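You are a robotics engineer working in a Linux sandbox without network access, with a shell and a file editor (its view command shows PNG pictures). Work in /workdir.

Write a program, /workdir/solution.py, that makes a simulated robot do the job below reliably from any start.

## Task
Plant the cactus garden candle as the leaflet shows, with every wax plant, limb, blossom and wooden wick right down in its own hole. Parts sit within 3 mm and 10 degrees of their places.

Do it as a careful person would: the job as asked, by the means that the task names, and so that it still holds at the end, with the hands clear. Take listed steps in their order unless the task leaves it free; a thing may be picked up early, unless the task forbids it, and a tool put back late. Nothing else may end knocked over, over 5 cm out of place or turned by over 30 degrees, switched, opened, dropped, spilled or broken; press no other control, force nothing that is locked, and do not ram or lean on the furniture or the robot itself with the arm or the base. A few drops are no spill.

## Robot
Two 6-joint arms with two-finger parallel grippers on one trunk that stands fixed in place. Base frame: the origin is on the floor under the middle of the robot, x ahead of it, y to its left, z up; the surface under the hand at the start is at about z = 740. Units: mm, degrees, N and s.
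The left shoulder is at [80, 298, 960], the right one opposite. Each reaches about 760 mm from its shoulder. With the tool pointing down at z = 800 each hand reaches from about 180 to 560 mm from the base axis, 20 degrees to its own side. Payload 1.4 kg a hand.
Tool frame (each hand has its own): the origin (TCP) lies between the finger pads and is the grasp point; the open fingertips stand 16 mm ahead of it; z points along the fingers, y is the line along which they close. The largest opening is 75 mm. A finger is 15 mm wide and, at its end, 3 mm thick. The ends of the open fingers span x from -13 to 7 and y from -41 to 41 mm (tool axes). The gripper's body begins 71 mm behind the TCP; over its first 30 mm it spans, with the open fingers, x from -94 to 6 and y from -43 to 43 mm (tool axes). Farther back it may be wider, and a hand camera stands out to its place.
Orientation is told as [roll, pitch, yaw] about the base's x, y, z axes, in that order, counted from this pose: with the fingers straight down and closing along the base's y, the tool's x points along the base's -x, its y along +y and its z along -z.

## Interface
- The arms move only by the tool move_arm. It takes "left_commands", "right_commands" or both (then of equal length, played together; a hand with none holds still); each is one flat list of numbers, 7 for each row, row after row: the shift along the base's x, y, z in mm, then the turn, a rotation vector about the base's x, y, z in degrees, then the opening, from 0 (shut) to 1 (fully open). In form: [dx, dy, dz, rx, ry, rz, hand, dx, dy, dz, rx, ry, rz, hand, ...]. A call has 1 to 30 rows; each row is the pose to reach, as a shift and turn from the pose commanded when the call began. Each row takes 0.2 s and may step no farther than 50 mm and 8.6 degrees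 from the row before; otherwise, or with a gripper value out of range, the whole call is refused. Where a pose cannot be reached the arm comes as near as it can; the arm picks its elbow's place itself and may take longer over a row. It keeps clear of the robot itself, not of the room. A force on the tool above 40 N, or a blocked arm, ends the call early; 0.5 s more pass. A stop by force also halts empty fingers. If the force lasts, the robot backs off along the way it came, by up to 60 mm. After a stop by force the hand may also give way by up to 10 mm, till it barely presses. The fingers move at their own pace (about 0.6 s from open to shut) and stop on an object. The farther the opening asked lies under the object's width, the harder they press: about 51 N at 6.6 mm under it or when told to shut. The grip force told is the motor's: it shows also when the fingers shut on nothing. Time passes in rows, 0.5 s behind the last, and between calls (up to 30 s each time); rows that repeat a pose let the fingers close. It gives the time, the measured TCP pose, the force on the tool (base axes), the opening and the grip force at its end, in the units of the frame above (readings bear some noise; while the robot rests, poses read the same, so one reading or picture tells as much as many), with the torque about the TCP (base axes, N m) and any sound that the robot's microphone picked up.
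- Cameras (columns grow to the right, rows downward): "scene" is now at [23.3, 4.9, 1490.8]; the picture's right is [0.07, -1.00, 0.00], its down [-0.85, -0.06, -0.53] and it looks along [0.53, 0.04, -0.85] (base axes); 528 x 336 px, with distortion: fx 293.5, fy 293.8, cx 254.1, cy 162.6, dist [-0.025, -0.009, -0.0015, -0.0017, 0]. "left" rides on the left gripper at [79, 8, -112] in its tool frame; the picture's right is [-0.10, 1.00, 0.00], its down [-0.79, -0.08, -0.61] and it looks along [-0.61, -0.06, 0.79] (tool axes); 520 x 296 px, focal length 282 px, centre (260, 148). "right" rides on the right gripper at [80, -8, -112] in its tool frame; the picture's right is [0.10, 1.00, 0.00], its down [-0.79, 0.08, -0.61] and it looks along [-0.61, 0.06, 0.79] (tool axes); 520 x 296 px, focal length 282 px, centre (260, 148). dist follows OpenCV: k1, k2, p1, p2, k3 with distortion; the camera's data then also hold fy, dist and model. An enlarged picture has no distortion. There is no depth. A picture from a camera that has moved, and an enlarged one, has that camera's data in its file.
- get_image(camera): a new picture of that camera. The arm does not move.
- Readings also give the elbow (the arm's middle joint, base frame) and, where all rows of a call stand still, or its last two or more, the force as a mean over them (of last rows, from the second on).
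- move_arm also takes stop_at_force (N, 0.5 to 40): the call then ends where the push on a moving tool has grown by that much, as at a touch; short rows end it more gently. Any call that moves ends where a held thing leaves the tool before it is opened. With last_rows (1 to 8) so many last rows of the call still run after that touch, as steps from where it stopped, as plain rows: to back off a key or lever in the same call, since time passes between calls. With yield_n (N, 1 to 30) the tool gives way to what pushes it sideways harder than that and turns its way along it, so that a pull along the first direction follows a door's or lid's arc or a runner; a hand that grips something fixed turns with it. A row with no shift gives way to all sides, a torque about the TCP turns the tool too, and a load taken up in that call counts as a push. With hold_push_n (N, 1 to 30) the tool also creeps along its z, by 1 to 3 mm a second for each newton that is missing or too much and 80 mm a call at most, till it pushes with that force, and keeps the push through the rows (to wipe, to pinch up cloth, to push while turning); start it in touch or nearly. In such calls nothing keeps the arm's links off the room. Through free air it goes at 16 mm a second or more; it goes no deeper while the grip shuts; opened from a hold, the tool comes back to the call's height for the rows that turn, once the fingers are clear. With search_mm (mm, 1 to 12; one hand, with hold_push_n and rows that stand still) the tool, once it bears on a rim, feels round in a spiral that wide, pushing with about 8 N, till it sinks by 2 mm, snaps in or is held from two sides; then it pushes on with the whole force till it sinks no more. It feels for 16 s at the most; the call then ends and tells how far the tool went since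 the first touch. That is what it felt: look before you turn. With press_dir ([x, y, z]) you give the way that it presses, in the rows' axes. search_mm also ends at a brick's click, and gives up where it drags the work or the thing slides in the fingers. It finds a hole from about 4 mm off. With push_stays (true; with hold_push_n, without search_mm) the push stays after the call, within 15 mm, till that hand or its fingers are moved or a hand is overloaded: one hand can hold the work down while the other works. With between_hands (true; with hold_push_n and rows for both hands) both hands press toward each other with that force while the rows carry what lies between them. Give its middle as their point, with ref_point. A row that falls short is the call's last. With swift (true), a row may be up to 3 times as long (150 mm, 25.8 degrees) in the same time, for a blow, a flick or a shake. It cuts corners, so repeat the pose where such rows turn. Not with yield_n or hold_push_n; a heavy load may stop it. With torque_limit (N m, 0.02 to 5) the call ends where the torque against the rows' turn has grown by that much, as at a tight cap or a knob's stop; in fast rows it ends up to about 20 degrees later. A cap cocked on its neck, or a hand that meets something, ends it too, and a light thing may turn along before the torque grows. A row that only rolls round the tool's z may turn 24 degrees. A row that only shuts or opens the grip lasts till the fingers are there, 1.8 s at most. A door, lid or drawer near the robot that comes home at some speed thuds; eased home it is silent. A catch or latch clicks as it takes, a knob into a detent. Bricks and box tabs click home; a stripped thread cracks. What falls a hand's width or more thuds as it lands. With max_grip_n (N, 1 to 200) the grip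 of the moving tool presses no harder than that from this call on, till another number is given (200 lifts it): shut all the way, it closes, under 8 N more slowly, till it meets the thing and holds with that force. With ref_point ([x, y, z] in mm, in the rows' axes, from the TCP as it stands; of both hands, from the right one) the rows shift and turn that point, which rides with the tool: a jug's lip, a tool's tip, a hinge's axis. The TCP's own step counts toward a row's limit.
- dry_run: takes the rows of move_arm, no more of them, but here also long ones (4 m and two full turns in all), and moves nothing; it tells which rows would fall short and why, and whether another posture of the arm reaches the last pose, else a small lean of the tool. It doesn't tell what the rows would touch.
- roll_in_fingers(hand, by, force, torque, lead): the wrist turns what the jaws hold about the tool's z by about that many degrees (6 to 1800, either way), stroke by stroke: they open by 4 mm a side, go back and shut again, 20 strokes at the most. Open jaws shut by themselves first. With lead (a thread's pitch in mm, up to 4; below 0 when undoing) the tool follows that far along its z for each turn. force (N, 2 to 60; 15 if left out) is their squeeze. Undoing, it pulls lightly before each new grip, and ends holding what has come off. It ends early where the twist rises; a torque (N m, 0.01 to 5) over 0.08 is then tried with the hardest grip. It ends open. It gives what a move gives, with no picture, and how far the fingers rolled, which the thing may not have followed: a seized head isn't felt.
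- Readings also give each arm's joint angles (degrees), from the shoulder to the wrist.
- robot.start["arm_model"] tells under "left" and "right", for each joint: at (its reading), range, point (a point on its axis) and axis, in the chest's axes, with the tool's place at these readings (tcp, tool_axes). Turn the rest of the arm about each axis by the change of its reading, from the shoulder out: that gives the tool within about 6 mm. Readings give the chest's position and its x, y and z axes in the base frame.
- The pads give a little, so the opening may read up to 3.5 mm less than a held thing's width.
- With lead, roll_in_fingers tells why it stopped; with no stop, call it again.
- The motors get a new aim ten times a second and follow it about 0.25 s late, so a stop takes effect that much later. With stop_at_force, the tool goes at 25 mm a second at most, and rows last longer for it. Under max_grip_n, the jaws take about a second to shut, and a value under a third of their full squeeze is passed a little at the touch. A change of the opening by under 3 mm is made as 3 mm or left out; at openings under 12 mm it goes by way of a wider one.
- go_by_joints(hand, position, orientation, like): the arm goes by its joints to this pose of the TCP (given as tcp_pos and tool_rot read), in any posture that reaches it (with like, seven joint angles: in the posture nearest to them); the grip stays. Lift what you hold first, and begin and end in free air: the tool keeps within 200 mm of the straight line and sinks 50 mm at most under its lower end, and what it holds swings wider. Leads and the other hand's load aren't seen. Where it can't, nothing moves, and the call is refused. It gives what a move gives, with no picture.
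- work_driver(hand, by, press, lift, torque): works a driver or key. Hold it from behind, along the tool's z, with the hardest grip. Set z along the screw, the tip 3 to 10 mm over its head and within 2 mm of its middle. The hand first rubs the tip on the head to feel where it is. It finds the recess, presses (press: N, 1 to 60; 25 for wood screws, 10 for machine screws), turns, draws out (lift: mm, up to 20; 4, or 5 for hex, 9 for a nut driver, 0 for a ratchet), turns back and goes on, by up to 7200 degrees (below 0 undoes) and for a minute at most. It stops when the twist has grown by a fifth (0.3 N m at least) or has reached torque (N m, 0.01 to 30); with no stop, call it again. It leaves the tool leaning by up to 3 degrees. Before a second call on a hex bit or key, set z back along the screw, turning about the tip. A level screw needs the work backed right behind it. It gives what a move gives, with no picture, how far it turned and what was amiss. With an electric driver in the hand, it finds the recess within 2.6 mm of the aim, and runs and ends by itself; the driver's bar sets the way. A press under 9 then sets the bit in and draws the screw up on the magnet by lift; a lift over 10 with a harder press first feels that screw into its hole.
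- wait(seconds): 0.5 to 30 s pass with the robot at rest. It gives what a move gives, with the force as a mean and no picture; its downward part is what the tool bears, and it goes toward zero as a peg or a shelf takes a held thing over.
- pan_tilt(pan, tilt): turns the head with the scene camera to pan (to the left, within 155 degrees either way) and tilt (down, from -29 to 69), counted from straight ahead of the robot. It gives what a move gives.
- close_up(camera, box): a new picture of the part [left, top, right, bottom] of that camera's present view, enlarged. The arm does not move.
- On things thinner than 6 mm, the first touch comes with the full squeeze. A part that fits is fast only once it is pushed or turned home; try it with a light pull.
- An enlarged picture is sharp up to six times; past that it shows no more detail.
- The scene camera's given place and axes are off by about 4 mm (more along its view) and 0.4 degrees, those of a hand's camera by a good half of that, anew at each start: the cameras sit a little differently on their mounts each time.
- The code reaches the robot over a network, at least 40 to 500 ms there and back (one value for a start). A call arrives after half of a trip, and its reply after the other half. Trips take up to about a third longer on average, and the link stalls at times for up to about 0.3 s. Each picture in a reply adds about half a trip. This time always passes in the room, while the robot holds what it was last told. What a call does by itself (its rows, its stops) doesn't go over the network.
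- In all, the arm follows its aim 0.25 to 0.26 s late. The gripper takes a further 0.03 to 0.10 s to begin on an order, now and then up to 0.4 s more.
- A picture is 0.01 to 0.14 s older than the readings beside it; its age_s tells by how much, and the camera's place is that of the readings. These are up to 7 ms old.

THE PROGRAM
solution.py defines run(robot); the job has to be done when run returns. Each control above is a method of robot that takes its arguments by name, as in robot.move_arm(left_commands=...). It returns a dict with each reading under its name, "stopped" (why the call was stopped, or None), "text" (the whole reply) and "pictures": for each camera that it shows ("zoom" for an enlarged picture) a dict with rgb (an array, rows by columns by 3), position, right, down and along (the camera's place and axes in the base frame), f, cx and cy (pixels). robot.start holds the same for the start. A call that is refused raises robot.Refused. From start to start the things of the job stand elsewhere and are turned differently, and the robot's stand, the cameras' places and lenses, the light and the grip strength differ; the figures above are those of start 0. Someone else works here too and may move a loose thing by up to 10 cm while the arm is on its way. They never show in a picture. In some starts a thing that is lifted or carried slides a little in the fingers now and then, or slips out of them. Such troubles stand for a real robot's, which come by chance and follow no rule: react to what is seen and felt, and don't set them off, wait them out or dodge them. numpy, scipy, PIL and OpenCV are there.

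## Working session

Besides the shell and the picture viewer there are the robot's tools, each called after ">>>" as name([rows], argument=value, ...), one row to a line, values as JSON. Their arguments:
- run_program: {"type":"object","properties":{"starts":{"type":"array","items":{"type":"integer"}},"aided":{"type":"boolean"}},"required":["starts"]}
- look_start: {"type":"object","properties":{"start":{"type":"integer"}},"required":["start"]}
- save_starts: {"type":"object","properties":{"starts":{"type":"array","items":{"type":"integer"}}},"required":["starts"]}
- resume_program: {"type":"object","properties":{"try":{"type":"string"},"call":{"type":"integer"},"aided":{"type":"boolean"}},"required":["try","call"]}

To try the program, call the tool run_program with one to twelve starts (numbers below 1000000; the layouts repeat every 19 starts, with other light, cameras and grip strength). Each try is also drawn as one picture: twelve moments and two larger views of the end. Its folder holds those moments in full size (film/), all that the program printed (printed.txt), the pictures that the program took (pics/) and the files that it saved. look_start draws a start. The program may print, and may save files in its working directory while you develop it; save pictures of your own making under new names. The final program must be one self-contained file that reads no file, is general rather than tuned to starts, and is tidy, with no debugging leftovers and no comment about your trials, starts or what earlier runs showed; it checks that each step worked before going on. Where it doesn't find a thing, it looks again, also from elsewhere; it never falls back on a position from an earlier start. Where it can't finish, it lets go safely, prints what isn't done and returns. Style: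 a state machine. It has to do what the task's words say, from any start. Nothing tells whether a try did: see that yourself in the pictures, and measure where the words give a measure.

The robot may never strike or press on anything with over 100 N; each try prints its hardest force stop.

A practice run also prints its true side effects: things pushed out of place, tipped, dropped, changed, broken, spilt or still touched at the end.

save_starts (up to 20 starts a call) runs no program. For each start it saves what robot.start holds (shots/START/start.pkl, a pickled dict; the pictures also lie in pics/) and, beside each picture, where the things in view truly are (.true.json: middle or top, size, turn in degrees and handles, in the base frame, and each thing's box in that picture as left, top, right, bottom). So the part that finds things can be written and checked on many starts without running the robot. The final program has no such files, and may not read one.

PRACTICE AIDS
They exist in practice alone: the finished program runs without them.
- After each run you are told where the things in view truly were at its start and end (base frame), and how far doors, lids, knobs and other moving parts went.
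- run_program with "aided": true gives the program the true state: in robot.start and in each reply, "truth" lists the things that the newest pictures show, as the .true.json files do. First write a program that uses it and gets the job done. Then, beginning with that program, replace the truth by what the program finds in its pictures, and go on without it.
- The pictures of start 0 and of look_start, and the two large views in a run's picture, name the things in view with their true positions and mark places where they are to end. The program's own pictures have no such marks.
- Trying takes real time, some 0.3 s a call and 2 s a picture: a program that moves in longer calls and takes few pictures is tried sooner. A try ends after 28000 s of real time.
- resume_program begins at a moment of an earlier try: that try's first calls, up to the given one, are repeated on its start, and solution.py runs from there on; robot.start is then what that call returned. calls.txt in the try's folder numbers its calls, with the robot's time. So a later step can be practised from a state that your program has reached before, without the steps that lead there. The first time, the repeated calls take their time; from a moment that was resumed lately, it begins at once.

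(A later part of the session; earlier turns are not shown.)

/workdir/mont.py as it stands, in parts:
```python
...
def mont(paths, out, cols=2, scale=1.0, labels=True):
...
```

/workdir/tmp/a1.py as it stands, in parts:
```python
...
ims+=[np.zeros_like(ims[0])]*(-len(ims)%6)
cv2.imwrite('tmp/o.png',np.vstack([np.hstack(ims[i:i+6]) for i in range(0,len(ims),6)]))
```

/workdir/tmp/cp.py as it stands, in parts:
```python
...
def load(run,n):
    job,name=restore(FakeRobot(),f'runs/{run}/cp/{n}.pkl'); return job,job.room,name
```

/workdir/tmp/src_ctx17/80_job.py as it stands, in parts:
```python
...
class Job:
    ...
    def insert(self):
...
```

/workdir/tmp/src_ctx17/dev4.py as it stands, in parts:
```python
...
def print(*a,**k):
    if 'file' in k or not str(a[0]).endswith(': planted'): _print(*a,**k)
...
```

>>> run_program(starts=[150,151,152,153,154,156,157,158])

```text
start 150: the program ran to its end; ended at 1804 s after 1420 calls; force stops 0; side effects: none; picture: runs/070_start150/film.png
truly, at the start (base frame, mm): large barrel cactus middle [541.0, 158.0, 771.0], turned 21.0 degrees; tall cactus trunk middle [553.0, 205.0, 802.0], turned 0.0 degrees; small barrel cactus middle [508.0, 260.0, 767.0], turned 130.0 degrees; large cactus pad middle [553.0, -270.0, 785.0], turned 0.0 degrees; cactus arm middle [603.0, -113.0, 769.0], turned -10.0 degrees; cactus arm middle [594.0, -305.0, 769.0], turned 12.0 degrees; small cactus pad middle [458.0, 125.0, 774.0], turned -90.0 degrees; small cactus pad middle [458.0, 200.0, 774.0], turned -90.0 degrees; pink blossom middle [418.0, 260.0, 760.0], turned -25.0 degrees; yellow blossom middle [410.0, -226.0, 760.0], turned 126.0 degrees; orange blossom middle [402.0, -328.0, 760.0],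 turned 176.0 degrees; purple rosette middle [341.0, -210.0, 763.0], turned 81.0 degrees; green rosette middle [457.0, 336.0, 753.0], turned 132.0 degrees; red rosette middle [287.0, 7.0, 754.0], turned 41.0 degrees; blue rosette middle [295.0, 278.0, 762.0], turned -65.0 degrees; white rosette middle [317.0, -96.0, 762.0], turned -5.0 degrees
truly, at the end (base frame, mm): large barrel cactus middle [539.0, 28.0, 797.0], turned -32.0 degrees; tall cactus trunk middle [543.0, -65.0, 822.0], turned -91.0 degrees; small barrel cactus middle [481.0, -50.0, 792.0], turned 103.0 degrees; large cactus pad middle [543.0, -164.0, 805.0], turned -88.0 degrees; cactus arm middle [543.0, -97.0, 848.0], turned -38.0 degrees; cactus arm middle [544.0, -33.0, 836.0], turned -15.0 degrees; small cactus pad middle [542.0, -146.0, 847.0], turned 92.0 degrees; small cactus pad middle [544.0, -182.0, 847.0], turned -87.0 degrees; pink blossom middle [539.0, 28.0, 823.0], turned -54.0 degrees; yellow blossom middle [543.0, -65.0, 872.0], turned 136.0 degrees; orange blossom middle [481.0, -50.0, 813.0], turned -133.0 degrees; purple rosette middle [479.0, 42.0, 788.0], turned 99.0 degrees; green rosette middle [479.0, -2.0, 787.0], turned 93.0 degrees; red rosette middle [479.0, -98.0, 788.0], turned 15.0 degrees; blue rosette middle [479.0, -141.0, 787.0], turned -122.0 degrees; white rosette middle [479.0, -184.0, 787.0], turned -107.0 degrees
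green large barrel: planted
green trunk: planted
lime large pad: planted
brown wick: planted
brown wick: planted
teal small barrel: planted
purple leafy rosette: planted
green plump rosette: it has not gone into its hole
green plump rosette: planted
red rose: planted
blue plump rosette: planted
white pale rosette: planted
green arm: planted
green arm: planted
lime small pad: planted
lime small pad: planted
yellow blossom: planted
pink blossom: planted
orange blossom: planted

start 151: the program ran to its end; ended at 2593 s after 2053 calls; force stops 0; side effects: none; picture: runs/070_start151/film.png
truly, at the start (base frame, mm): large barrel cactus middle [603.0, 180.0, 777.0], turned -90.0 degrees; tall cactus trunk middle [351.0, 363.0, 761.0], turned 75.0 degrees; small barrel cactus middle [577.0, 373.0, 767.0], turned 13.0 degrees; large cactus pad middle [603.0, -220.0, 785.0], turned 0.0 degrees; cactus arm middle [469.0, -250.0, 769.0], turned 121.0 degrees; cactus arm middle [313.0, -253.0, 748.0], turned 90.0 degrees; small cactus pad middle [508.0, 175.0, 774.0], turned -90.0 degrees; small cactus pad middle [508.0, 250.0, 774.0], turned -90.0 degrees; pink blossom middle [450.0, 389.0, 751.0], turned -22.0 degrees; yellow blossom middle [442.0, -138.0, 760.0], turned 8.0 degrees; orange blossom middle [448.0, -322.0, 760.0], turned -63.0 degrees; purple rosette middle [441.0, -76.0, 763.0], turned -57.0 degrees; green rosette middle [340.0, -53.0, 753.0], turned -58.0 degrees; red rosette middle [622.0, 303.0, 763.0], turned 136.0 degrees; blue rosette middle [613.0, 231.0, 760.0], turned -6.0 degrees; white rosette middle [458.0, -206.0, 762.0], turned -15.0 degrees
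truly, at the end (base frame, mm): large barrel cactus middle [589.0, 78.0, 797.0], turned -107.0 degrees; tall cactus trunk middle [593.0, -15.0, 822.0], turned -89.0 degrees; small barrel cactus middle [531.0, 0.0, 792.0], turned -22.0 degrees; large cactus pad middle [593.0, -114.0, 805.0], turned -89.0 degrees; cactus arm middle [592.0, 17.0, 836.0], turned -143.0 degrees; cactus arm middle [594.0, -47.0, 848.0], turned 169.0 degrees; small cactus pad middle [593.0, -133.0, 847.0], turned -89.0 degrees; small cactus pad middle [593.0, -96.0, 847.0], turned 92.0 degrees; pink blossom middle [589.0, 78.0, 823.0], turned -132.0 degrees; yellow blossom middle [593.0, -15.0, 872.0], turned 17.0 degrees; orange blossom middle [532.0, 0.0, 813.0], turned -16.0 degrees; purple rosette middle [529.0, 92.0, 788.0], turned -60.0 degrees; green rosette middle [529.0, 48.0, 787.0], turned -98.0 degrees; red rosette middle [529.0, -48.0, 788.0], turned 128.0 degrees; blue rosette middle [529.0, -91.0, 787.0], turned -12.0 degrees; white rosette middle [529.0, -134.0, 787.0], turned 81.0 degrees
green large barrel: planted
green trunk: planted
lime large pad: planted
brown wick: planted
brown wick: planted
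teal small barrel: planted
purple leafy rosette: planted
green plump rosette: planted
red rose: planted
blue plump rosette: planted
white pale rosette: planted
green arm: it is not seen to sit in its hole
green arm: the green trunk is not seen
green arm: it has not gone into its hole
green arm: it has not gone into its hole
green arm: planted
lime small pad: planted
lime small pad: planted
yellow blossom: planted
pink blossom: planted
orange blossom: planted
green arm: the left arm has no clear way
green arm: planted

start 152: the program ran to its end; ended at 1976 s after 1429 calls; force stops 0; side effects: none; picture: runs/070_start152/film.png
truly, at the start (base frame, mm): large barrel cactus middle [566.0, 277.0, 772.0], turned -113.0 degrees; tall cactus trunk middle [442.0, 317.0, 762.0], turned -179.0 degrees; small barrel cactus middle [621.0, 489.0, 758.0], turned 138.0 degrees; large cactus pad middle [603.0, -120.0, 785.0], turned 0.0 degrees; cactus arm middle [373.0, -10.0, 769.0], turned -68.0 degrees; cactus arm middle [571.0, -229.0, 769.0], turned 14.0 degrees; small cactus pad middle [508.0, 275.0, 774.0], turned -90.0 degrees; small cactus pad middle [508.0, 350.0, 774.0], turned -90.0 degrees; pink blossom middle [471.0, 361.0, 760.0], turned 155.0 degrees; yellow blossom middle [483.0, -136.0, 760.0], turned 163.0 degrees; orange blossom middle [542.0, -162.0, 760.0], turned 151.0 degrees; purple rosette middle [360.0, -275.0, 763.0], turned 54.0 degrees; green rosette middle [419.0, 242.0, 762.0], turned 21.0 degrees; red rosette middle [336.0, 189.0, 754.0], turned 136.0 degrees; blue rosette middle [388.0, 403.0, 762.0], turned -4.0 degrees; white rosette middle [356.0, 80.0, 762.0], turned 33.0 degrees
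truly, at the end (base frame, mm): large barrel cactus middle [589.0, 178.0, 797.0], turned -133.0 degrees; tall cactus trunk middle [593.0, 85.0, 822.0], turned -88.0 degrees; small barrel cactus middle [531.0, 100.0, 792.0], turned 97.0 degrees; large cactus pad middle [593.0, -14.0, 805.0], turned -91.0 degrees; cactus arm middle [592.0, 117.0, 836.0], turned -55.0 degrees; cactus arm middle [594.0, 53.0, 848.0], turned 36.0 degrees; small cactus pad middle [593.0, 4.0, 847.0], turned 89.0 degrees; small cactus pad middle [592.0, -32.0, 847.0], turned -91.0 degrees; pink blossom middle [589.0, 178.0, 823.0], turned 134.0 degrees; yellow blossom middle [593.0, 85.0, 872.0], turned 142.0 degrees; orange blossom middle [531.0, 99.0, 813.0], turned -145.0 degrees; purple rosette middle [529.0, 192.0, 788.0], turned 84.0 degrees; green rosette middle [529.0, 148.0, 787.0], turned 12.0 degrees; red rosette middle [529.0, 52.0, 788.0], turned 114.0 degrees; blue rosette middle [529.0, 9.0, 787.0], turned -52.0 degrees; white rosette middle [529.0, -34.0, 787.0], turned 130.0 degrees
green large barrel: planted
green trunk: planted
lime large pad: planted
brown wick: planted
brown wick: planted
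teal small barrel: planted
purple leafy rosette: planted
green plump rosette: planted
red rose: planted
blue plump rosette: planted
white pale rosette: it is not seen before the fingers
white pale rosette: planted
green arm: planted
green arm: planted
lime small pad: planted
lime small pad: planted
yellow blossom: planted
pink blossom: planted
orange blossom: planted

start 153: the program ran to its end; ended at 1906 s after 1427 calls; force stops 0; side effects: none; picture: runs/070_start153/film.png
truly, at the start (base frame, mm): large barrel cactus middle [619.0, 114.0, 772.0], turned 89.0 degrees; tall cactus trunk middle [621.0, 225.0, 764.0], turned 0.0 degrees; small barrel cactus middle [590.0, 402.0, 759.0], turned 138.0 degrees; large cactus pad middle [653.0, -270.0, 785.0], turned 0.0 degrees; cactus arm middle [397.0, -313.0, 769.0], turned -82.0 degrees; cactus arm middle [603.0, -378.0, 769.0], turned -171.0 degrees; small cactus pad middle [558.0, 125.0, 774.0], turned -90.0 degrees; small cactus pad middle [558.0, 200.0, 774.0], turned -90.0 degrees; pink blossom middle [508.0, 231.0, 760.0], turned -109.0 degrees; yellow blossom middle [558.0, -270.0, 765.0], turned -90.0 degrees; orange blossom middle [519.0, -350.0, 760.0], turned 123.0 degrees; purple rosette middle [476.0, -218.0, 763.0], turned -139.0 degrees; green rosette middle [469.0, -71.0, 762.0], turned -157.0 degrees; red rosette middle [470.0, 315.0, 763.0], turned -23.0 degrees; blue rosette middle [458.0, 88.0, 762.0], turned -88.0 degrees; white rosette middle [493.0, 33.0, 762.0], turned -71.0 degrees
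truly, at the end (base frame, mm): large barrel cactus middle [639.0, 28.0, 797.0], turned 80.0 degrees; tall cactus trunk middle [643.0, -65.0, 822.0], turned -89.0 degrees; small barrel cactus middle [581.0, -50.0, 792.0], turned -166.0 degrees; large cactus pad middle [643.0, -164.0, 805.0], turned -90.0 degrees; cactus arm middle [643.0, -34.0, 836.0], turned -102.0 degrees; cactus arm middle [643.0, -97.0, 848.0], turned -148.0 degrees; small cactus pad middle [643.0, -145.0, 847.0], turned 90.0 degrees; small cactus pad middle [643.0, -182.0, 847.0], turned -90.0 degrees; pink blossom middle [639.0, 28.0, 823.0], turned -129.0 degrees; yellow blossom middle [643.0, -65.0, 872.0], turned -162.0 degrees; orange blossom middle [581.0, -50.0, 813.0], turned 158.0 degrees; purple rosette middle [579.0, 42.0, 788.0], turned -110.0 degrees; green rosette middle [579.0, -2.0, 787.0], turned -157.0 degrees; red rosette middle [579.0, -98.0, 788.0], turned -2.0 degrees; blue rosette middle [579.0, -141.0, 787.0], turned -110.0 degrees; white rosette middle [579.0, -184.0, 787.0], turned -58.0 degrees
green large barrel: planted
green trunk: planted
lime large pad: planted
brown wick: planted
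brown wick: planted
teal small barrel: planted
purple leafy rosette: planted
green plump rosette: planted
red rose: planted
blue plump rosette: planted
white pale rosette: planted
green arm: planted
green arm: planted
lime small pad: planted
lime small pad: planted
yellow blossom: planted
pink blossom: planted
orange blossom: planted

start 154: the program ran to its end; ended at 1615 s after 1283 calls; force stops 0; side effects: none; picture: runs/070_start154/film.png
truly, at the start (base frame, mm): large barrel cactus middle [553.0, 280.0, 777.0], turned -90.0 degrees; tall cactus trunk middle [553.0, 355.0, 802.0], turned 0.0 degrees; large cactus pad middle [553.0, -120.0, 785.0], turned 0.0 degrees; cactus arm middle [604.0, -150.0, 769.0], turned 155.0 degrees; cactus arm middle [419.0, -113.0, 769.0], turned 134.0 degrees; small cactus pad middle [458.0, 275.0, 774.0], turned -90.0 degrees; small cactus pad middle [458.0, 350.0, 774.0], turned -90.0 degrees; pink blossom middle [413.0, 401.0, 760.0], turned -36.0 degrees; yellow blossom middle [415.0, -170.0, 760.0], turned 177.0 degrees; orange blossom middle [508.0, -192.0, 760.0], turned 46.0 degrees; purple rosette middle [396.0, -53.0, 763.0], turned 121.0 degrees; green rosette middle [355.0, 379.0, 760.0], turned 18.0 degrees; red rosette middle [313.0, 475.0, 763.0], turned -75.0 degrees; blue rosette middle [301.0, 287.0, 762.0], turned 26.0 degrees; white rosette middle [289.0, -59.0, 753.0], turned 54.0 degrees; wooden wick middle [363.0, -195.0, 769.0], turned -90.0 degrees
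truly, at the end (base frame, mm): large barrel cactus middle [538.0, 178.0, 797.0], turned -116.0 degrees; tall cactus trunk middle [543.0, 85.0, 822.0], turned -90.0 degrees; small barrel cactus middle [481.0, 100.0, 792.0], turned -164.0 degrees; large cactus pad middle [543.0, -14.0, 805.0], turned -89.0 degrees; cactus arm middle [543.0, 53.0, 848.0], turned 174.0 degrees; cactus arm middle [543.0, 117.0, 836.0], turned 110.0 degrees; small cactus pad middle [543.0, -31.0, 847.0], turned -88.0 degrees; small cactus pad middle [542.0, 6.0, 848.0], turned 91.0 degrees; pink blossom middle [539.0, 178.0, 823.0], turned -60.0 degrees; yellow blossom middle [543.0, 85.0, 872.0], turned -140.0 degrees; orange blossom middle [481.0, 100.0, 813.0], turned -160.0 degrees; purple rosette middle [478.0, 192.0, 788.0], turned -158.0 degrees; green rosette middle [479.0, 148.0, 787.0], turned 81.0 degrees; red rosette middle [479.0, 53.0, 788.0], turned 132.0 degrees; blue rosette middle [479.0, 9.0, 787.0], turned -111.0 degrees; white rosette middle [479.0, -34.0, 787.0], turned -47.0 degrees
green large barrel: planted
green trunk: planted
lime large pad: planted
brown wick: planted
brown wick: planted
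teal small barrel: planted
purple leafy rosette: planted
green plump rosette: planted
red rose: planted
blue plump rosette: planted
white pale rosette: planted
green arm: planted
green arm: planted
lime small pad: planted
lime small pad: planted
yellow blossom: planted
pink blossom: planted
orange blossom: planted

start 156: the program ran to its end; ended at 1660 s after 1323 calls; force stops 0; side effects: none; picture: runs/070_start156/film.png
truly, at the start (base frame, mm): large barrel cactus middle [553.0, 130.0, 777.0], turned -90.0 degrees; tall cactus trunk middle [518.0, 215.0, 764.0], turned 147.0 degrees; small barrel cactus middle [516.0, 338.0, 758.0], turned -34.0 degrees; large cactus pad middle [553.0, -270.0, 785.0], turned 0.0 degrees; cactus arm middle [600.0, -455.0, 769.0], turned -128.0 degrees; cactus arm middle [400.0, -415.0, 769.0], turned 53.0 degrees; small cactus pad middle [458.0, 125.0, 774.0], turned -90.0 degrees; small cactus pad middle [458.0, 200.0, 774.0], turned -90.0 degrees; pink blossom middle [434.0, 274.0, 760.0], turned 167.0 degrees; yellow blossom middle [486.0, -292.0, 760.0], turned 16.0 degrees; orange blossom middle [421.0, -363.0, 760.0], turned -57.0 degrees; purple rosette middle [363.0, -136.0, 763.0], turned -170.0 degrees; green rosette middle [323.0, 55.0, 762.0], turned -62.0 degrees; red rosette middle [606.0, 268.0, 763.0], turned -10.0 degrees; blue rosette middle [306.0, 161.0, 762.0], turned 180.0 degrees; white rosette middle [618.0, -314.0, 753.0], turned -156.0 degrees
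truly, at the end (base frame, mm): large barrel cactus middle [539.0, 27.0, 797.0], turned -101.0 degrees; tall cactus trunk middle [543.0, -65.0, 822.0], turned -88.0 degrees; small barrel cactus middle [481.0, -50.0, 792.0], turned -73.0 degrees; large cactus pad middle [543.0, -164.0, 805.0], turned -91.0 degrees; cactus arm middle [545.0, -97.0, 848.0], turned 147.0 degrees; cactus arm middle [542.0, -33.0, 836.0], turned 33.0 degrees; small cactus pad middle [543.0, -146.0, 847.0], turned 90.0 degrees; small cactus pad middle [543.0, -183.0, 848.0], turned -91.0 degrees; pink blossom middle [539.0, 27.0, 823.0], turned 138.0 degrees; yellow blossom middle [543.0, -65.0, 872.0], turned 48.0 degrees; orange blossom middle [481.0, -50.0, 813.0], turned 5.0 degrees; purple rosette middle [479.0, 42.0, 788.0], turned -67.0 degrees; green rosette middle [479.0, -2.0, 787.0], turned 18.0 degrees; red rosette middle [479.0, -98.0, 788.0], turned -27.0 degrees; blue rosette middle [479.0, -141.0, 787.0], turned 138.0 degrees; white rosette middle [479.0, -184.0, 787.0], turned -111.0 degrees
green large barrel: planted
green trunk: planted
lime large pad: planted
brown wick: planted
brown wick: planted
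teal small barrel: planted
purple leafy rosette: planted
green plump rosette: planted
red rose: planted
blue plump rosette: planted
white pale rosette: planted
green arm: planted
green arm: the fingers have not closed on it
green arm: planted
lime small pad: planted
lime small pad: planted
yellow blossom: planted
pink blossom: planted
orange blossom: planted

start 157: the program ran to its end; ended at 1802 s after 1329 calls; force stops 0; side effects: none; picture: runs/070_start157/film.png
truly, at the start (base frame, mm): large barrel cactus middle [603.0, 280.0, 777.0], turned -90.0 degrees; tall cactus trunk middle [603.0, 355.0, 802.0], turned 0.0 degrees; small barrel cactus middle [697.0, 529.0, 758.0], turned 91.0 degrees; large cactus pad middle [603.0, -120.0, 785.0], turned 0.0 degrees; cactus arm middle [518.0, -219.0, 769.0], turned 130.0 degrees; cactus arm middle [660.0, -158.0, 769.0], turned 102.0 degrees; small cactus pad middle [508.0, 275.0, 774.0], turned -90.0 degrees; small cactus pad middle [508.0, 350.0, 774.0], turned -90.0 degrees; pink blossom middle [539.0, 388.0, 760.0], turned -13.0 degrees; yellow blossom middle [439.0, -78.0, 760.0], turned -12.0 degrees; orange blossom middle [515.0, -167.0, 760.0], turned 11.0 degrees; purple rosette middle [547.0, -284.0, 763.0], turned 151.0 degrees; green rosette middle [411.0, 95.0, 762.0], turned -33.0 degrees; red rosette middle [521.0, 484.0, 754.0], turned 134.0 degrees; blue rosette middle [417.0, 318.0, 762.0], turned 18.0 degrees; white rosette middle [383.0, -151.0, 762.0], turned -122.0 degrees
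truly, at the end (base frame, mm): large barrel cactus middle [589.0, 178.0, 797.0], turned -120.0 degrees; tall cactus trunk middle [593.0, 85.0, 822.0], turned -89.0 degrees; small barrel cactus middle [531.0, 100.0, 792.0], turned -121.0 degrees; large cactus pad middle [593.0, -14.0, 805.0], turned -89.0 degrees; cactus arm middle [593.0, 117.0, 836.0], turned 145.0 degrees; cactus arm middle [594.0, 53.0, 848.0], turned 124.0 degrees; small cactus pad middle [592.0, 4.0, 847.0], turned 91.0 degrees; small cactus pad middle [593.0, -32.0, 847.0], turned -87.0 degrees; pink blossom middle [589.0, 178.0, 823.0], turned 151.0 degrees; yellow blossom middle [593.0, 85.0, 872.0], turned 8.0 degrees; orange blossom middle [531.0, 100.0, 813.0], turned -27.0 degrees; purple rosette middle [529.0, 192.0, 788.0], turned 169.0 degrees; green rosette middle [529.0, 148.0, 787.0], turned -28.0 degrees; red rosette middle [529.0, 52.0, 788.0], turned 106.0 degrees; blue rosette middle [529.0, 9.0, 787.0], turned -45.0 degrees; white rosette middle [528.0, -34.0, 787.0], turned -107.0 degrees
green large barrel: planted
green trunk: planted
lime large pad: planted
brown wick: planted
brown wick: planted
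teal small barrel: planted
purple leafy rosette: planted
green plump rosette: planted
red rose: planted
blue plump rosette: planted
white pale rosette: planted
green arm: planted
green arm: planted
lime small pad: planted
lime small pad: planted
yellow blossom: planted
pink blossom: planted
orange blossom: planted

start 158: the program ran to its end; ended at 2946 s after 1661 calls; force stops 0; side effects: none; picture: runs/070_start158/film.png
truly, at the start (base frame, mm): large barrel cactus middle [653.0, 280.0, 777.0], turned -90.0 degrees; tall cactus trunk middle [436.0, 388.0, 765.0], turned -61.0 degrees; large cactus pad middle [653.0, -120.0, 785.0], turned 0.0 degrees; cactus arm middle [484.0, -163.0, 769.0], turned -142.0 degrees; cactus arm middle [436.0, -100.0, 769.0], turned -159.0 degrees; small cactus pad middle [558.0, 275.0, 774.0], turned -90.0 degrees; pink blossom middle [510.0, 457.0, 760.0], turned 21.0 degrees; yellow blossom middle [495.0, -34.0, 760.0], turned -38.0 degrees; orange blossom middle [504.0, -212.0, 760.0], turned -66.0 degrees; purple rosette middle [703.0, -298.0, 763.0], turned 67.0 degrees; green rosette middle [394.0, 199.0, 762.0], turned 27.0 degrees; red rosette middle [486.0, 220.0, 763.0], turned -141.0 degrees; blue rosette middle [485.0, 457.0, 760.0], turned -173.0 degrees; white rosette middle [398.0, -259.0, 762.0], turned -142.0 degrees; wooden wick middle [463.0, -195.0, 769.0], turned -90.0 degrees; beige work board middle [553.0, 80.0, 751.0], turned -90.0 degrees
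truly, at the end (base frame, mm): large barrel cactus middle [638.0, 178.0, 797.0], turned -100.0 degrees; tall cactus trunk middle [643.0, 85.0, 822.0], turned -89.0 degrees; small barrel cactus middle [581.0, 100.0, 792.0], turned 89.0 degrees; large cactus pad middle [643.0, -14.0, 805.0], turned -90.0 degrees; cactus arm middle [644.0, 53.0, 848.0], turned -131.0 degrees; cactus arm middle [642.0, 117.0, 836.0], turned -145.0 degrees; small cactus pad middle [643.0, -32.0, 847.0], turned -91.0 degrees; small cactus pad middle [643.0, 4.0, 847.0], turned 90.0 degrees; pink blossom middle [638.0, 177.0, 823.0], turned 128.0 degrees; yellow blossom middle [643.0, 85.0, 872.0], turned -46.0 degrees; orange blossom middle [581.0, 100.0, 813.0], turned -35.0 degrees; purple rosette middle [578.0, 192.0, 788.0], turned 60.0 degrees; green rosette middle [578.0, 148.0, 787.0], turned 26.0 degrees; red rosette middle [579.0, 52.0, 788.0], turned -152.0 degrees; blue rosette middle [579.0, 9.0, 787.0], turned -49.0 degrees; white rosette middle [579.0, -34.0, 787.0], turned -130.0 degrees
green large barrel: planted
green trunk: planted
lime large pad: planted
brown wick: planted
brown wick: planted
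teal small barrel: planted
purple leafy rosette: planted
green plump rosette: planted
red rose: planted
blue plump rosette: it has not gone into its hole
blue plump rosette: planted
white pale rosette: it has not gone into its hole
white pale rosette: it is not seen before the fingers
white pale rosette: planted
green arm: planted
green arm: planted
lime small pad: planted
lime small pad: planted
yellow blossom: planted
pink blossom: planted
orange blossom: planted
```

```bash
cd /workdir && ls runs/070_start151 && ls runs/070_start151/pics | tail -12 && ls runs/070_start151/pics | wc -l && ls tmp/*.py | tr '\n' ' ' && cat tmp/w1.py | head -40
```

```text
calls.txt
film
film.png
pics
printed.txt
solution.py
994_left.json
994_left.png
995_left.json
995_left.png
996_zoom.json
996_zoom.png
997_right.json
997_right.png
998_right.json
998_right.png
999_right.json
999_right.png
2048
tmp/a1.py tmp/a2.py tmp/a3.py tmp/a4.py tmp/a5.py tmp/a6.py tmp/a7.py tmp/a8.py tmp/anc.py tmp/b1.py tmp/b2.py tmp/ba.py tmp/ba2.py tmp/ba3.py tmp/ba4.py tmp/ba5.py tmp/ba6.py tmp/ba7.py tmp/ba8.py tmp/c1.py tmp/cal.py tmp/cal2.py tmp/cal3.py tmp/cal4.py tmp/casts.py tmp/cp.py tmp/d1.py tmp/drop.py tmp/drop2.py tmp/dry.py tmp/e.py tmp/e0.py tmp/e1.py tmp/e2.py tmp/e3.py tmp/e_collect.py tmp/e_survey.py tmp/e_white.py tmp/ed.py tmp/ed1.py tmp/ed2.py tmp/ed3.py tmp/ed4.py tmp/ev.py tmp/ev2.py tmp/ev3.py tmp/ev4.py tmp/ev6.py tmp/f.py tmp/final_v1.py tmp/final_v2.py tmp/g.py tmp/g1.py tmp/h.py tmp/h2.py tmp/ins.py tmp/k.py tmp/k1.py tmp/k2.py tmp/k3.py tmp/lib.py tmp/o1.py tmp/o2.py tmp/o3.py tmp/p1.py tmp/p2.py tmp/p9.py tmp/peg.py tmp/pk.py tmp/q.py tmp/q1.py tmp/q2.py tmp/q3.py tmp/q4.py tmp/q5.py tmp/q6.py tmp/r.py tmp/s1.py tmp/s2.py tmp/s3.py tmp/shape.py tmp/sol_031.py tmp/sol_dev.py tmp/sp.py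 tmp/sp2.py tmp/st.py tmp/t.py tmp/t1.py tmp/t2.py tmp/t3.py tmp/t4.py tmp/t5.py tmp/t6.py tmp/t7.py tmp/t8.py tmp/t_cal.py tmp/top.py tmp/tt.py tmp/unused.py tmp/v1.py tmp/v2.py tmp/v3.py tmp/v4.py tmp/w1.py tmp/w2.py tmp/w3.py tmp/w4.py tmp/w5.py tmp/x.py tmp/x2.py tmp/x3.py tmp/y.py tmp/y2.py import os,sys,glob,json,re
os.chdir('/workdir/tmp'); os.makedirs('w_start120',exist_ok=True); os.chdir('w_start120')
for f in sorted(glob.glob('/workdir/src/[0-9]*.py'))+['/workdir/src/dev3.py','/workdir/src/dev4.py']: exec(compile(open(f).read(),f,'exec'))
class R:
    class Refused(Exception): pass
    start={}
def picsof(run):
    calls=[l.split() for l in open(f'/workdir/runs/{run}/calls.txt')]
    pc=[int(c[0]) for c in calls if c[-1] in('get_image','close_up')]
    pics=sorted((int(os.path.basename(f).split('_')[0]),f) for f in glob.glob(f'/workdir/runs/{run}/pics/*.png'))[3:]
    return dict(zip(pc,[f for k,f in pics])) if len(pc)==len(pics) else None
def loadpic(f):
    d=json.load(open(f[:-4]+'.json')); d['rgb']=cv2.imread(f)[...,::-1].copy(); return d
def survey_tiles(run):
    tr=open(f'/workdir/runs/{run}/trace.txt').read()
    a=re.search(r'take_stock @(\d+)',tr); b=re.search(r'choose @(\d+)',tr)
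    if not a or not b or int(a[1])>130: return None
    P=picsof(run)
    if not P: return None
    job,_=restore(R(),f'/workdir/runs/{run}/cp/{b[1]}.pkl'); r=job.room
    for h in r.hands: h.aim=PARKING[h.name]; r.link.tools[h.name]=forward(h.name,h.aim)
    fs=[P[c] for c in sorted(P) if c>int(a[1])][3:11]; V=[]
    for f in fs:
        d=loadpic(f); v=View(d,r.head.cameras(given_pose(d),r.head.calibration.errors),r.head.wide.cast); v.robot=r.robot(); V.append(v)
    m=re.search(r'pick @\d+ \S+ \S+ white pale rosette.*? at \[(.*?)\]',tr)
    good=[x for x in re.findall(r"identify white.*?array\(\[(.*?)\]\).*?float64\((.*?)\)",tr) if float(x[1])>0.93]
    X=np.array([float(t) for t in good[0][0].split(',')]) if good else None
    for p in r.parts:
        if p.colour in('white','brown'): p.pose=None
    return r,V,X
if __name__=='__main__':
    for d in sorted(glob.glob('/workdir/runs/06[0-9]_start*')):
        run=os.path.basename(d)
        if not os.path.exists(d+'/trace.txt'): continue
        try: S=survey_tiles(run)
        except Exception as e: _print(run,'ERR',repr(e)[:60]); continue
        if not S: continue
        r,V,X=S; L=sorted([p for v in V for p in r.patches(v,'white')],key=lambda l:-l[0])
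        _print(run,' '.join('%s%d/%d'%('*' if X is not None and np.linalg.norm(l[1][:2]-X[:2])<25 else '',l[0],l[2]) for l in L[:9]), '' if X is not None else [l[1][:2].round() for l in L[:3]])
```

View /workdir/runs/070_start151/film.png

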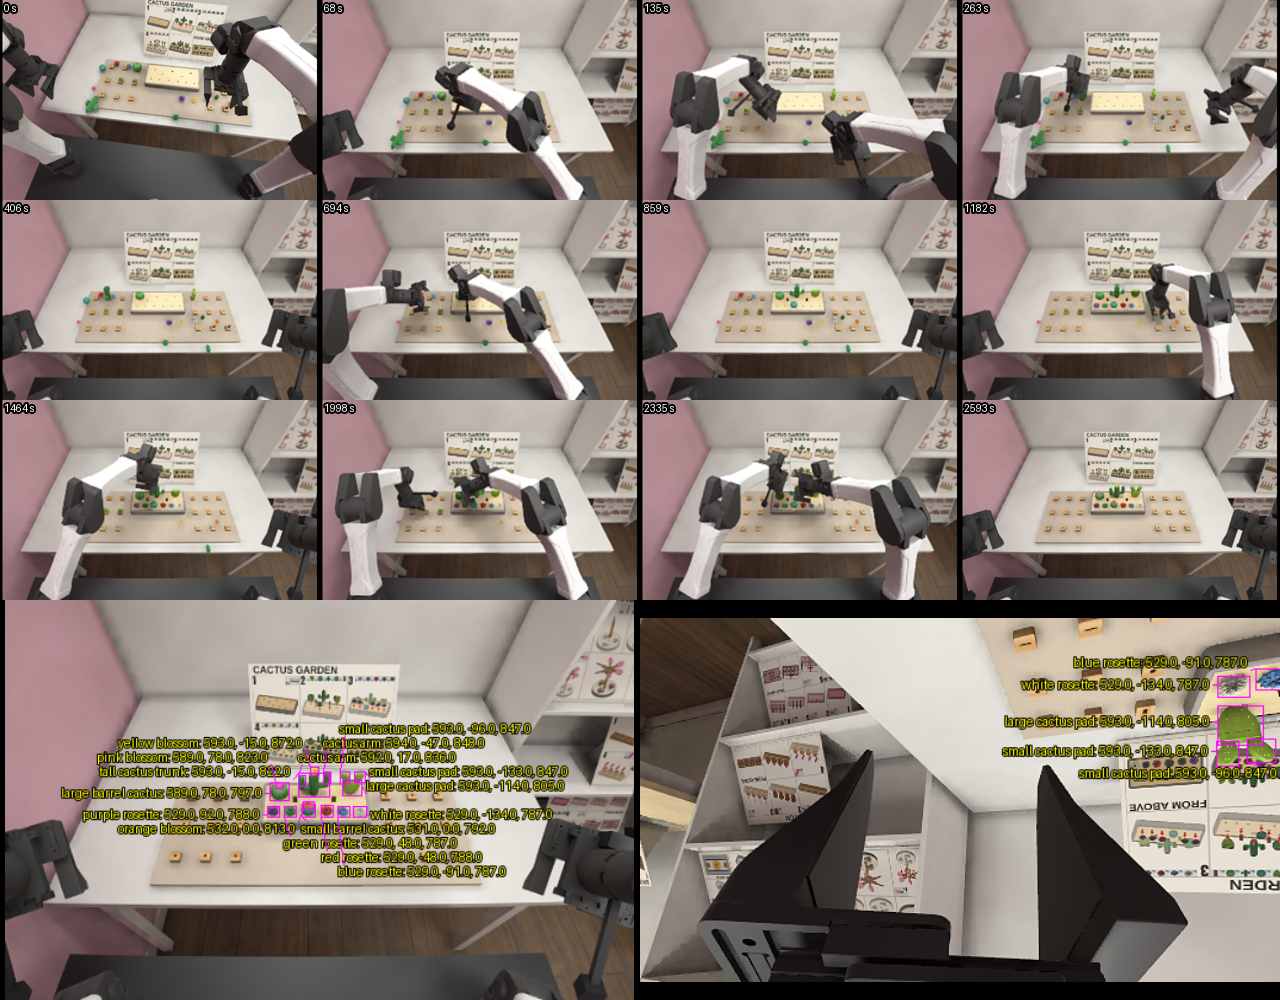

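```bash
cd /workdir && cat > tmp/pics.py <<'E'
import sys,glob,os,json
def picsof(run):
    calls=[l.split() for l in open(f'/workdir/runs/{run}/calls.txt') if l.split()[0].isdigit()]
    pc=[c for c in calls if c[-1] in('get_image','close_up')]
    pics=sorted((int(os.path.basename(f).split('_')[0]),f) for f in glob.glob(f'/workdir/runs/{run}/pics/*.png'))[3:]
    assert len(pc)==len(pics),(len(pc),len(pics))
    return [(int(c[0]),c,f) for c,(k,f) in zip(pc,pics)]
if __name__=='__main__':
    run,a,b=sys.argv[1],int(sys.argv[2]),int(sys.argv[3])
    for n,c,f in picsof(run):
        if a<=n<=b: print(' '.join(c),os.path.basename(f))
E
head -5 runs/070_start151/calls.txt; cat mont.py; awk '$2>1180 && $2<1260' runs/070_start151/calls.txt | head -5; cat runs/070_start151/printed.txt | head -30
```

```text
1 2.2 s move_arm
2 4.8 s move_arm
3 6.0 s pan_tilt
4 6.3 s get_image
5 6.5 s close_up
import sys, cv2, numpy as np
def mont(paths, out, cols=2, scale=1.0, labels=True):
    ims=[cv2.imread(p) if isinstance(p,str) else p for p in paths]
    ims=[cv2.resize(i,None,fx=scale,fy=scale,interpolation=cv2.INTER_CUBIC) for i in ims]
    h=max(i.shape[0] for i in ims); w=max(i.shape[1] for i in ims)
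    rows=(len(ims)+cols-1)//cols
    M=np.zeros((rows*h,cols*w,3),np.uint8)
    for k,i in enumerate(ims):
        r,c=divmod(k,cols)
        M[r*h:r*h+i.shape[0],c*w:c*w+i.shape[1]]=i
        if labels and isinstance(paths[k],str):
            t='/'.join(paths[k].split('/')[-3:]).replace('/pics','').replace('.png','')
            cv2.putText(M,t,(c*w+3,r*h+12),cv2.FONT_HERSHEY_SIMPLEX,0.4,(0,255,255),1)
    cv2.imwrite(out,M)
def scatter(x,y,c=None,size=(300,220),title=''):
    im=np.full((size[1],size[0],3),255,np.uint8); x=np.asarray(x,float); y=np.asarray(y,float)
    n=lambda v,s:(15+(v-v.min())/(np.ptp(v)+1e-9)*(s-30)).astype(int)
    for i,(a,b) in enumerate(zip(n(x,size[0]),size[1]-n(y,size[1]))):
        cv2.circle(im,(int(a),int(b)),2,(0,0,0) if c is None else (0,0,255) if c[i]>0 else (255,0,0),-1)
    cv2.putText(im,'%s x%.1f..%.1f y%.2f..%.2f'%(title,x.min(),x.max(),y.min(),y.max()),(2,11),0,0.38,(0,0,0),1)
    cv2.rectangle(im,(0,0),(size[0]-1,size[1]-1),(150,150,150)); return im
if __name__=='__main__':
    mont(sys.argv[4:],sys.argv[1],int(sys.argv[2]),float(sys.argv[3]))
918 1182.2 s move_arm
919 1184.8 s move_arm
920 1184.9 s get_image
921 1185.1 s close_up
922 1185.3 s close_up
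green large barrel: planted
green trunk: planted
lime large pad: planted
brown wick: planted
brown wick: planted
teal small barrel: planted
purple leafy rosette: planted
green plump rosette: planted
red rose: planted
blue plump rosette: planted
white pale rosette: planted
green arm: it is not seen to sit in its hole
green arm: the green trunk is not seen
green arm: it has not gone into its hole
green arm: it has not gone into its hole
green arm: planted
lime small pad: planted
lime small pad: planted
yellow blossom: planted
pink blossom: planted
orange blossom: planted
green arm: the left arm has no clear way
green arm: planted
```

```bash
cd /workdir && python - <<'E'
import sys; sys.path.insert(0,'tmp'); sys.path.insert(0,'.')
from pics import picsof
from mont import mont
import cv2,json,numpy as np
P=picsof('070_start151')
# list zoom pictures between t=1200 and 1750, pointing at trunk
L=[(n,float(c[1]),f) for n,c,f in P if 1200<float(c[1])<1760]
out=[]
C=np.array([563,-20,0.]); X=C+[30,5,840]
for n,t,f in L:
    d=json.load(open(f[:-4]+'.json'))
    if 'zoom' not in f: continue
    p=np.array(d['position']); v=X-p; z=v@np.array(d['along'])
    u=d['cx']+d['f']*(v@np.array(d['right']))/z; w=d['cy']+d['f']*(v@np.array(d['down']))/z
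    im=cv2.imread(f); H,W=im.shape[:2]
    if z>0 and 0<u<W and 0<w<H: out.append((n,t,f,round(z)))
print(len(out)); print([(n,t,z) for n,t,f,z in out])
import pickle; pickle.dump(out,open('tmp/l151.pkl','wb'))
E
```

```text
47
[(968, 1262.8, 866), (978, 1273.1, 866), (985, 1284.2, 866), (1011, 1323.7, 163), (1014, 1324.2, 299), (1015, 1324.5, 299), (1025, 1335.5, 169), (1026, 1335.6, 299), (1030, 1340.2, 267), (1041, 1365.8, 168), (1042, 1365.9, 268), (1043, 1366.5, 168), (1044, 1366.6, 268), (1048, 1371.4, 200), (1049, 1371.5, 268), (1050, 1371.7, 866), (1057, 1376.8, 226), (1059, 1377.1, 248), (1060, 1377.3, 866), (1068, 1388.9, 866), (1076, 1398.8, 234), (1078, 1399.2, 440), (1085, 1406.7, 225), (1087, 1407.0, 415), (1097, 1418.0, 866), (1098, 1418.2, 866), (1109, 1428.3, 866), (1115, 1431.1, 866), (1174, 1507.4, 866), (1183, 1515.1, 218), (1193, 1519.9, 866), (1292, 1647.3, 174), (1294, 1647.6, 237), (1296, 1649.5, 174), (1297, 1649.7, 237), (1303, 1654.6, 173), (1304, 1654.8, 237), (1305, 1654.9, 866), (1306, 1655.3, 237), (1314, 1666.9, 162), (1315, 1667.0, 237), (1316, 1667.5, 237), (1331, 1693.7, 180), (1338, 1698.5, 173), (1339, 1698.6, 237), (1340, 1699.0, 237), (1354, 1721.9, 177)]
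```

```bash
cd /workdir && python - <<'E'
import sys,pickle,cv2; sys.path.insert(0,'.')
from mont import mont
out=pickle.load(open('tmp/l151.pkl','rb'))
want=[1014,1026,1030,1042,1044,1049,1057,1059,1076,1078,1085,1087,1183,1292,1294,1297,1304,1315,1339,1354]
ims=[]
for n,t,f,z in out:
    if n in want:
        im=cv2.imread(f); s=256/max(im.shape[:2]); im=cv2.resize(im,None,fx=s,fy=s,interpolation=cv2.INTER_AREA)
        cv2.putText(im,f'{n} {t:.0f}',(3,14),0,0.5,(0,0,255),1); ims.append(im)
mont(ims,'tmp/o.png',5)
E
```

```text
(no output)
```

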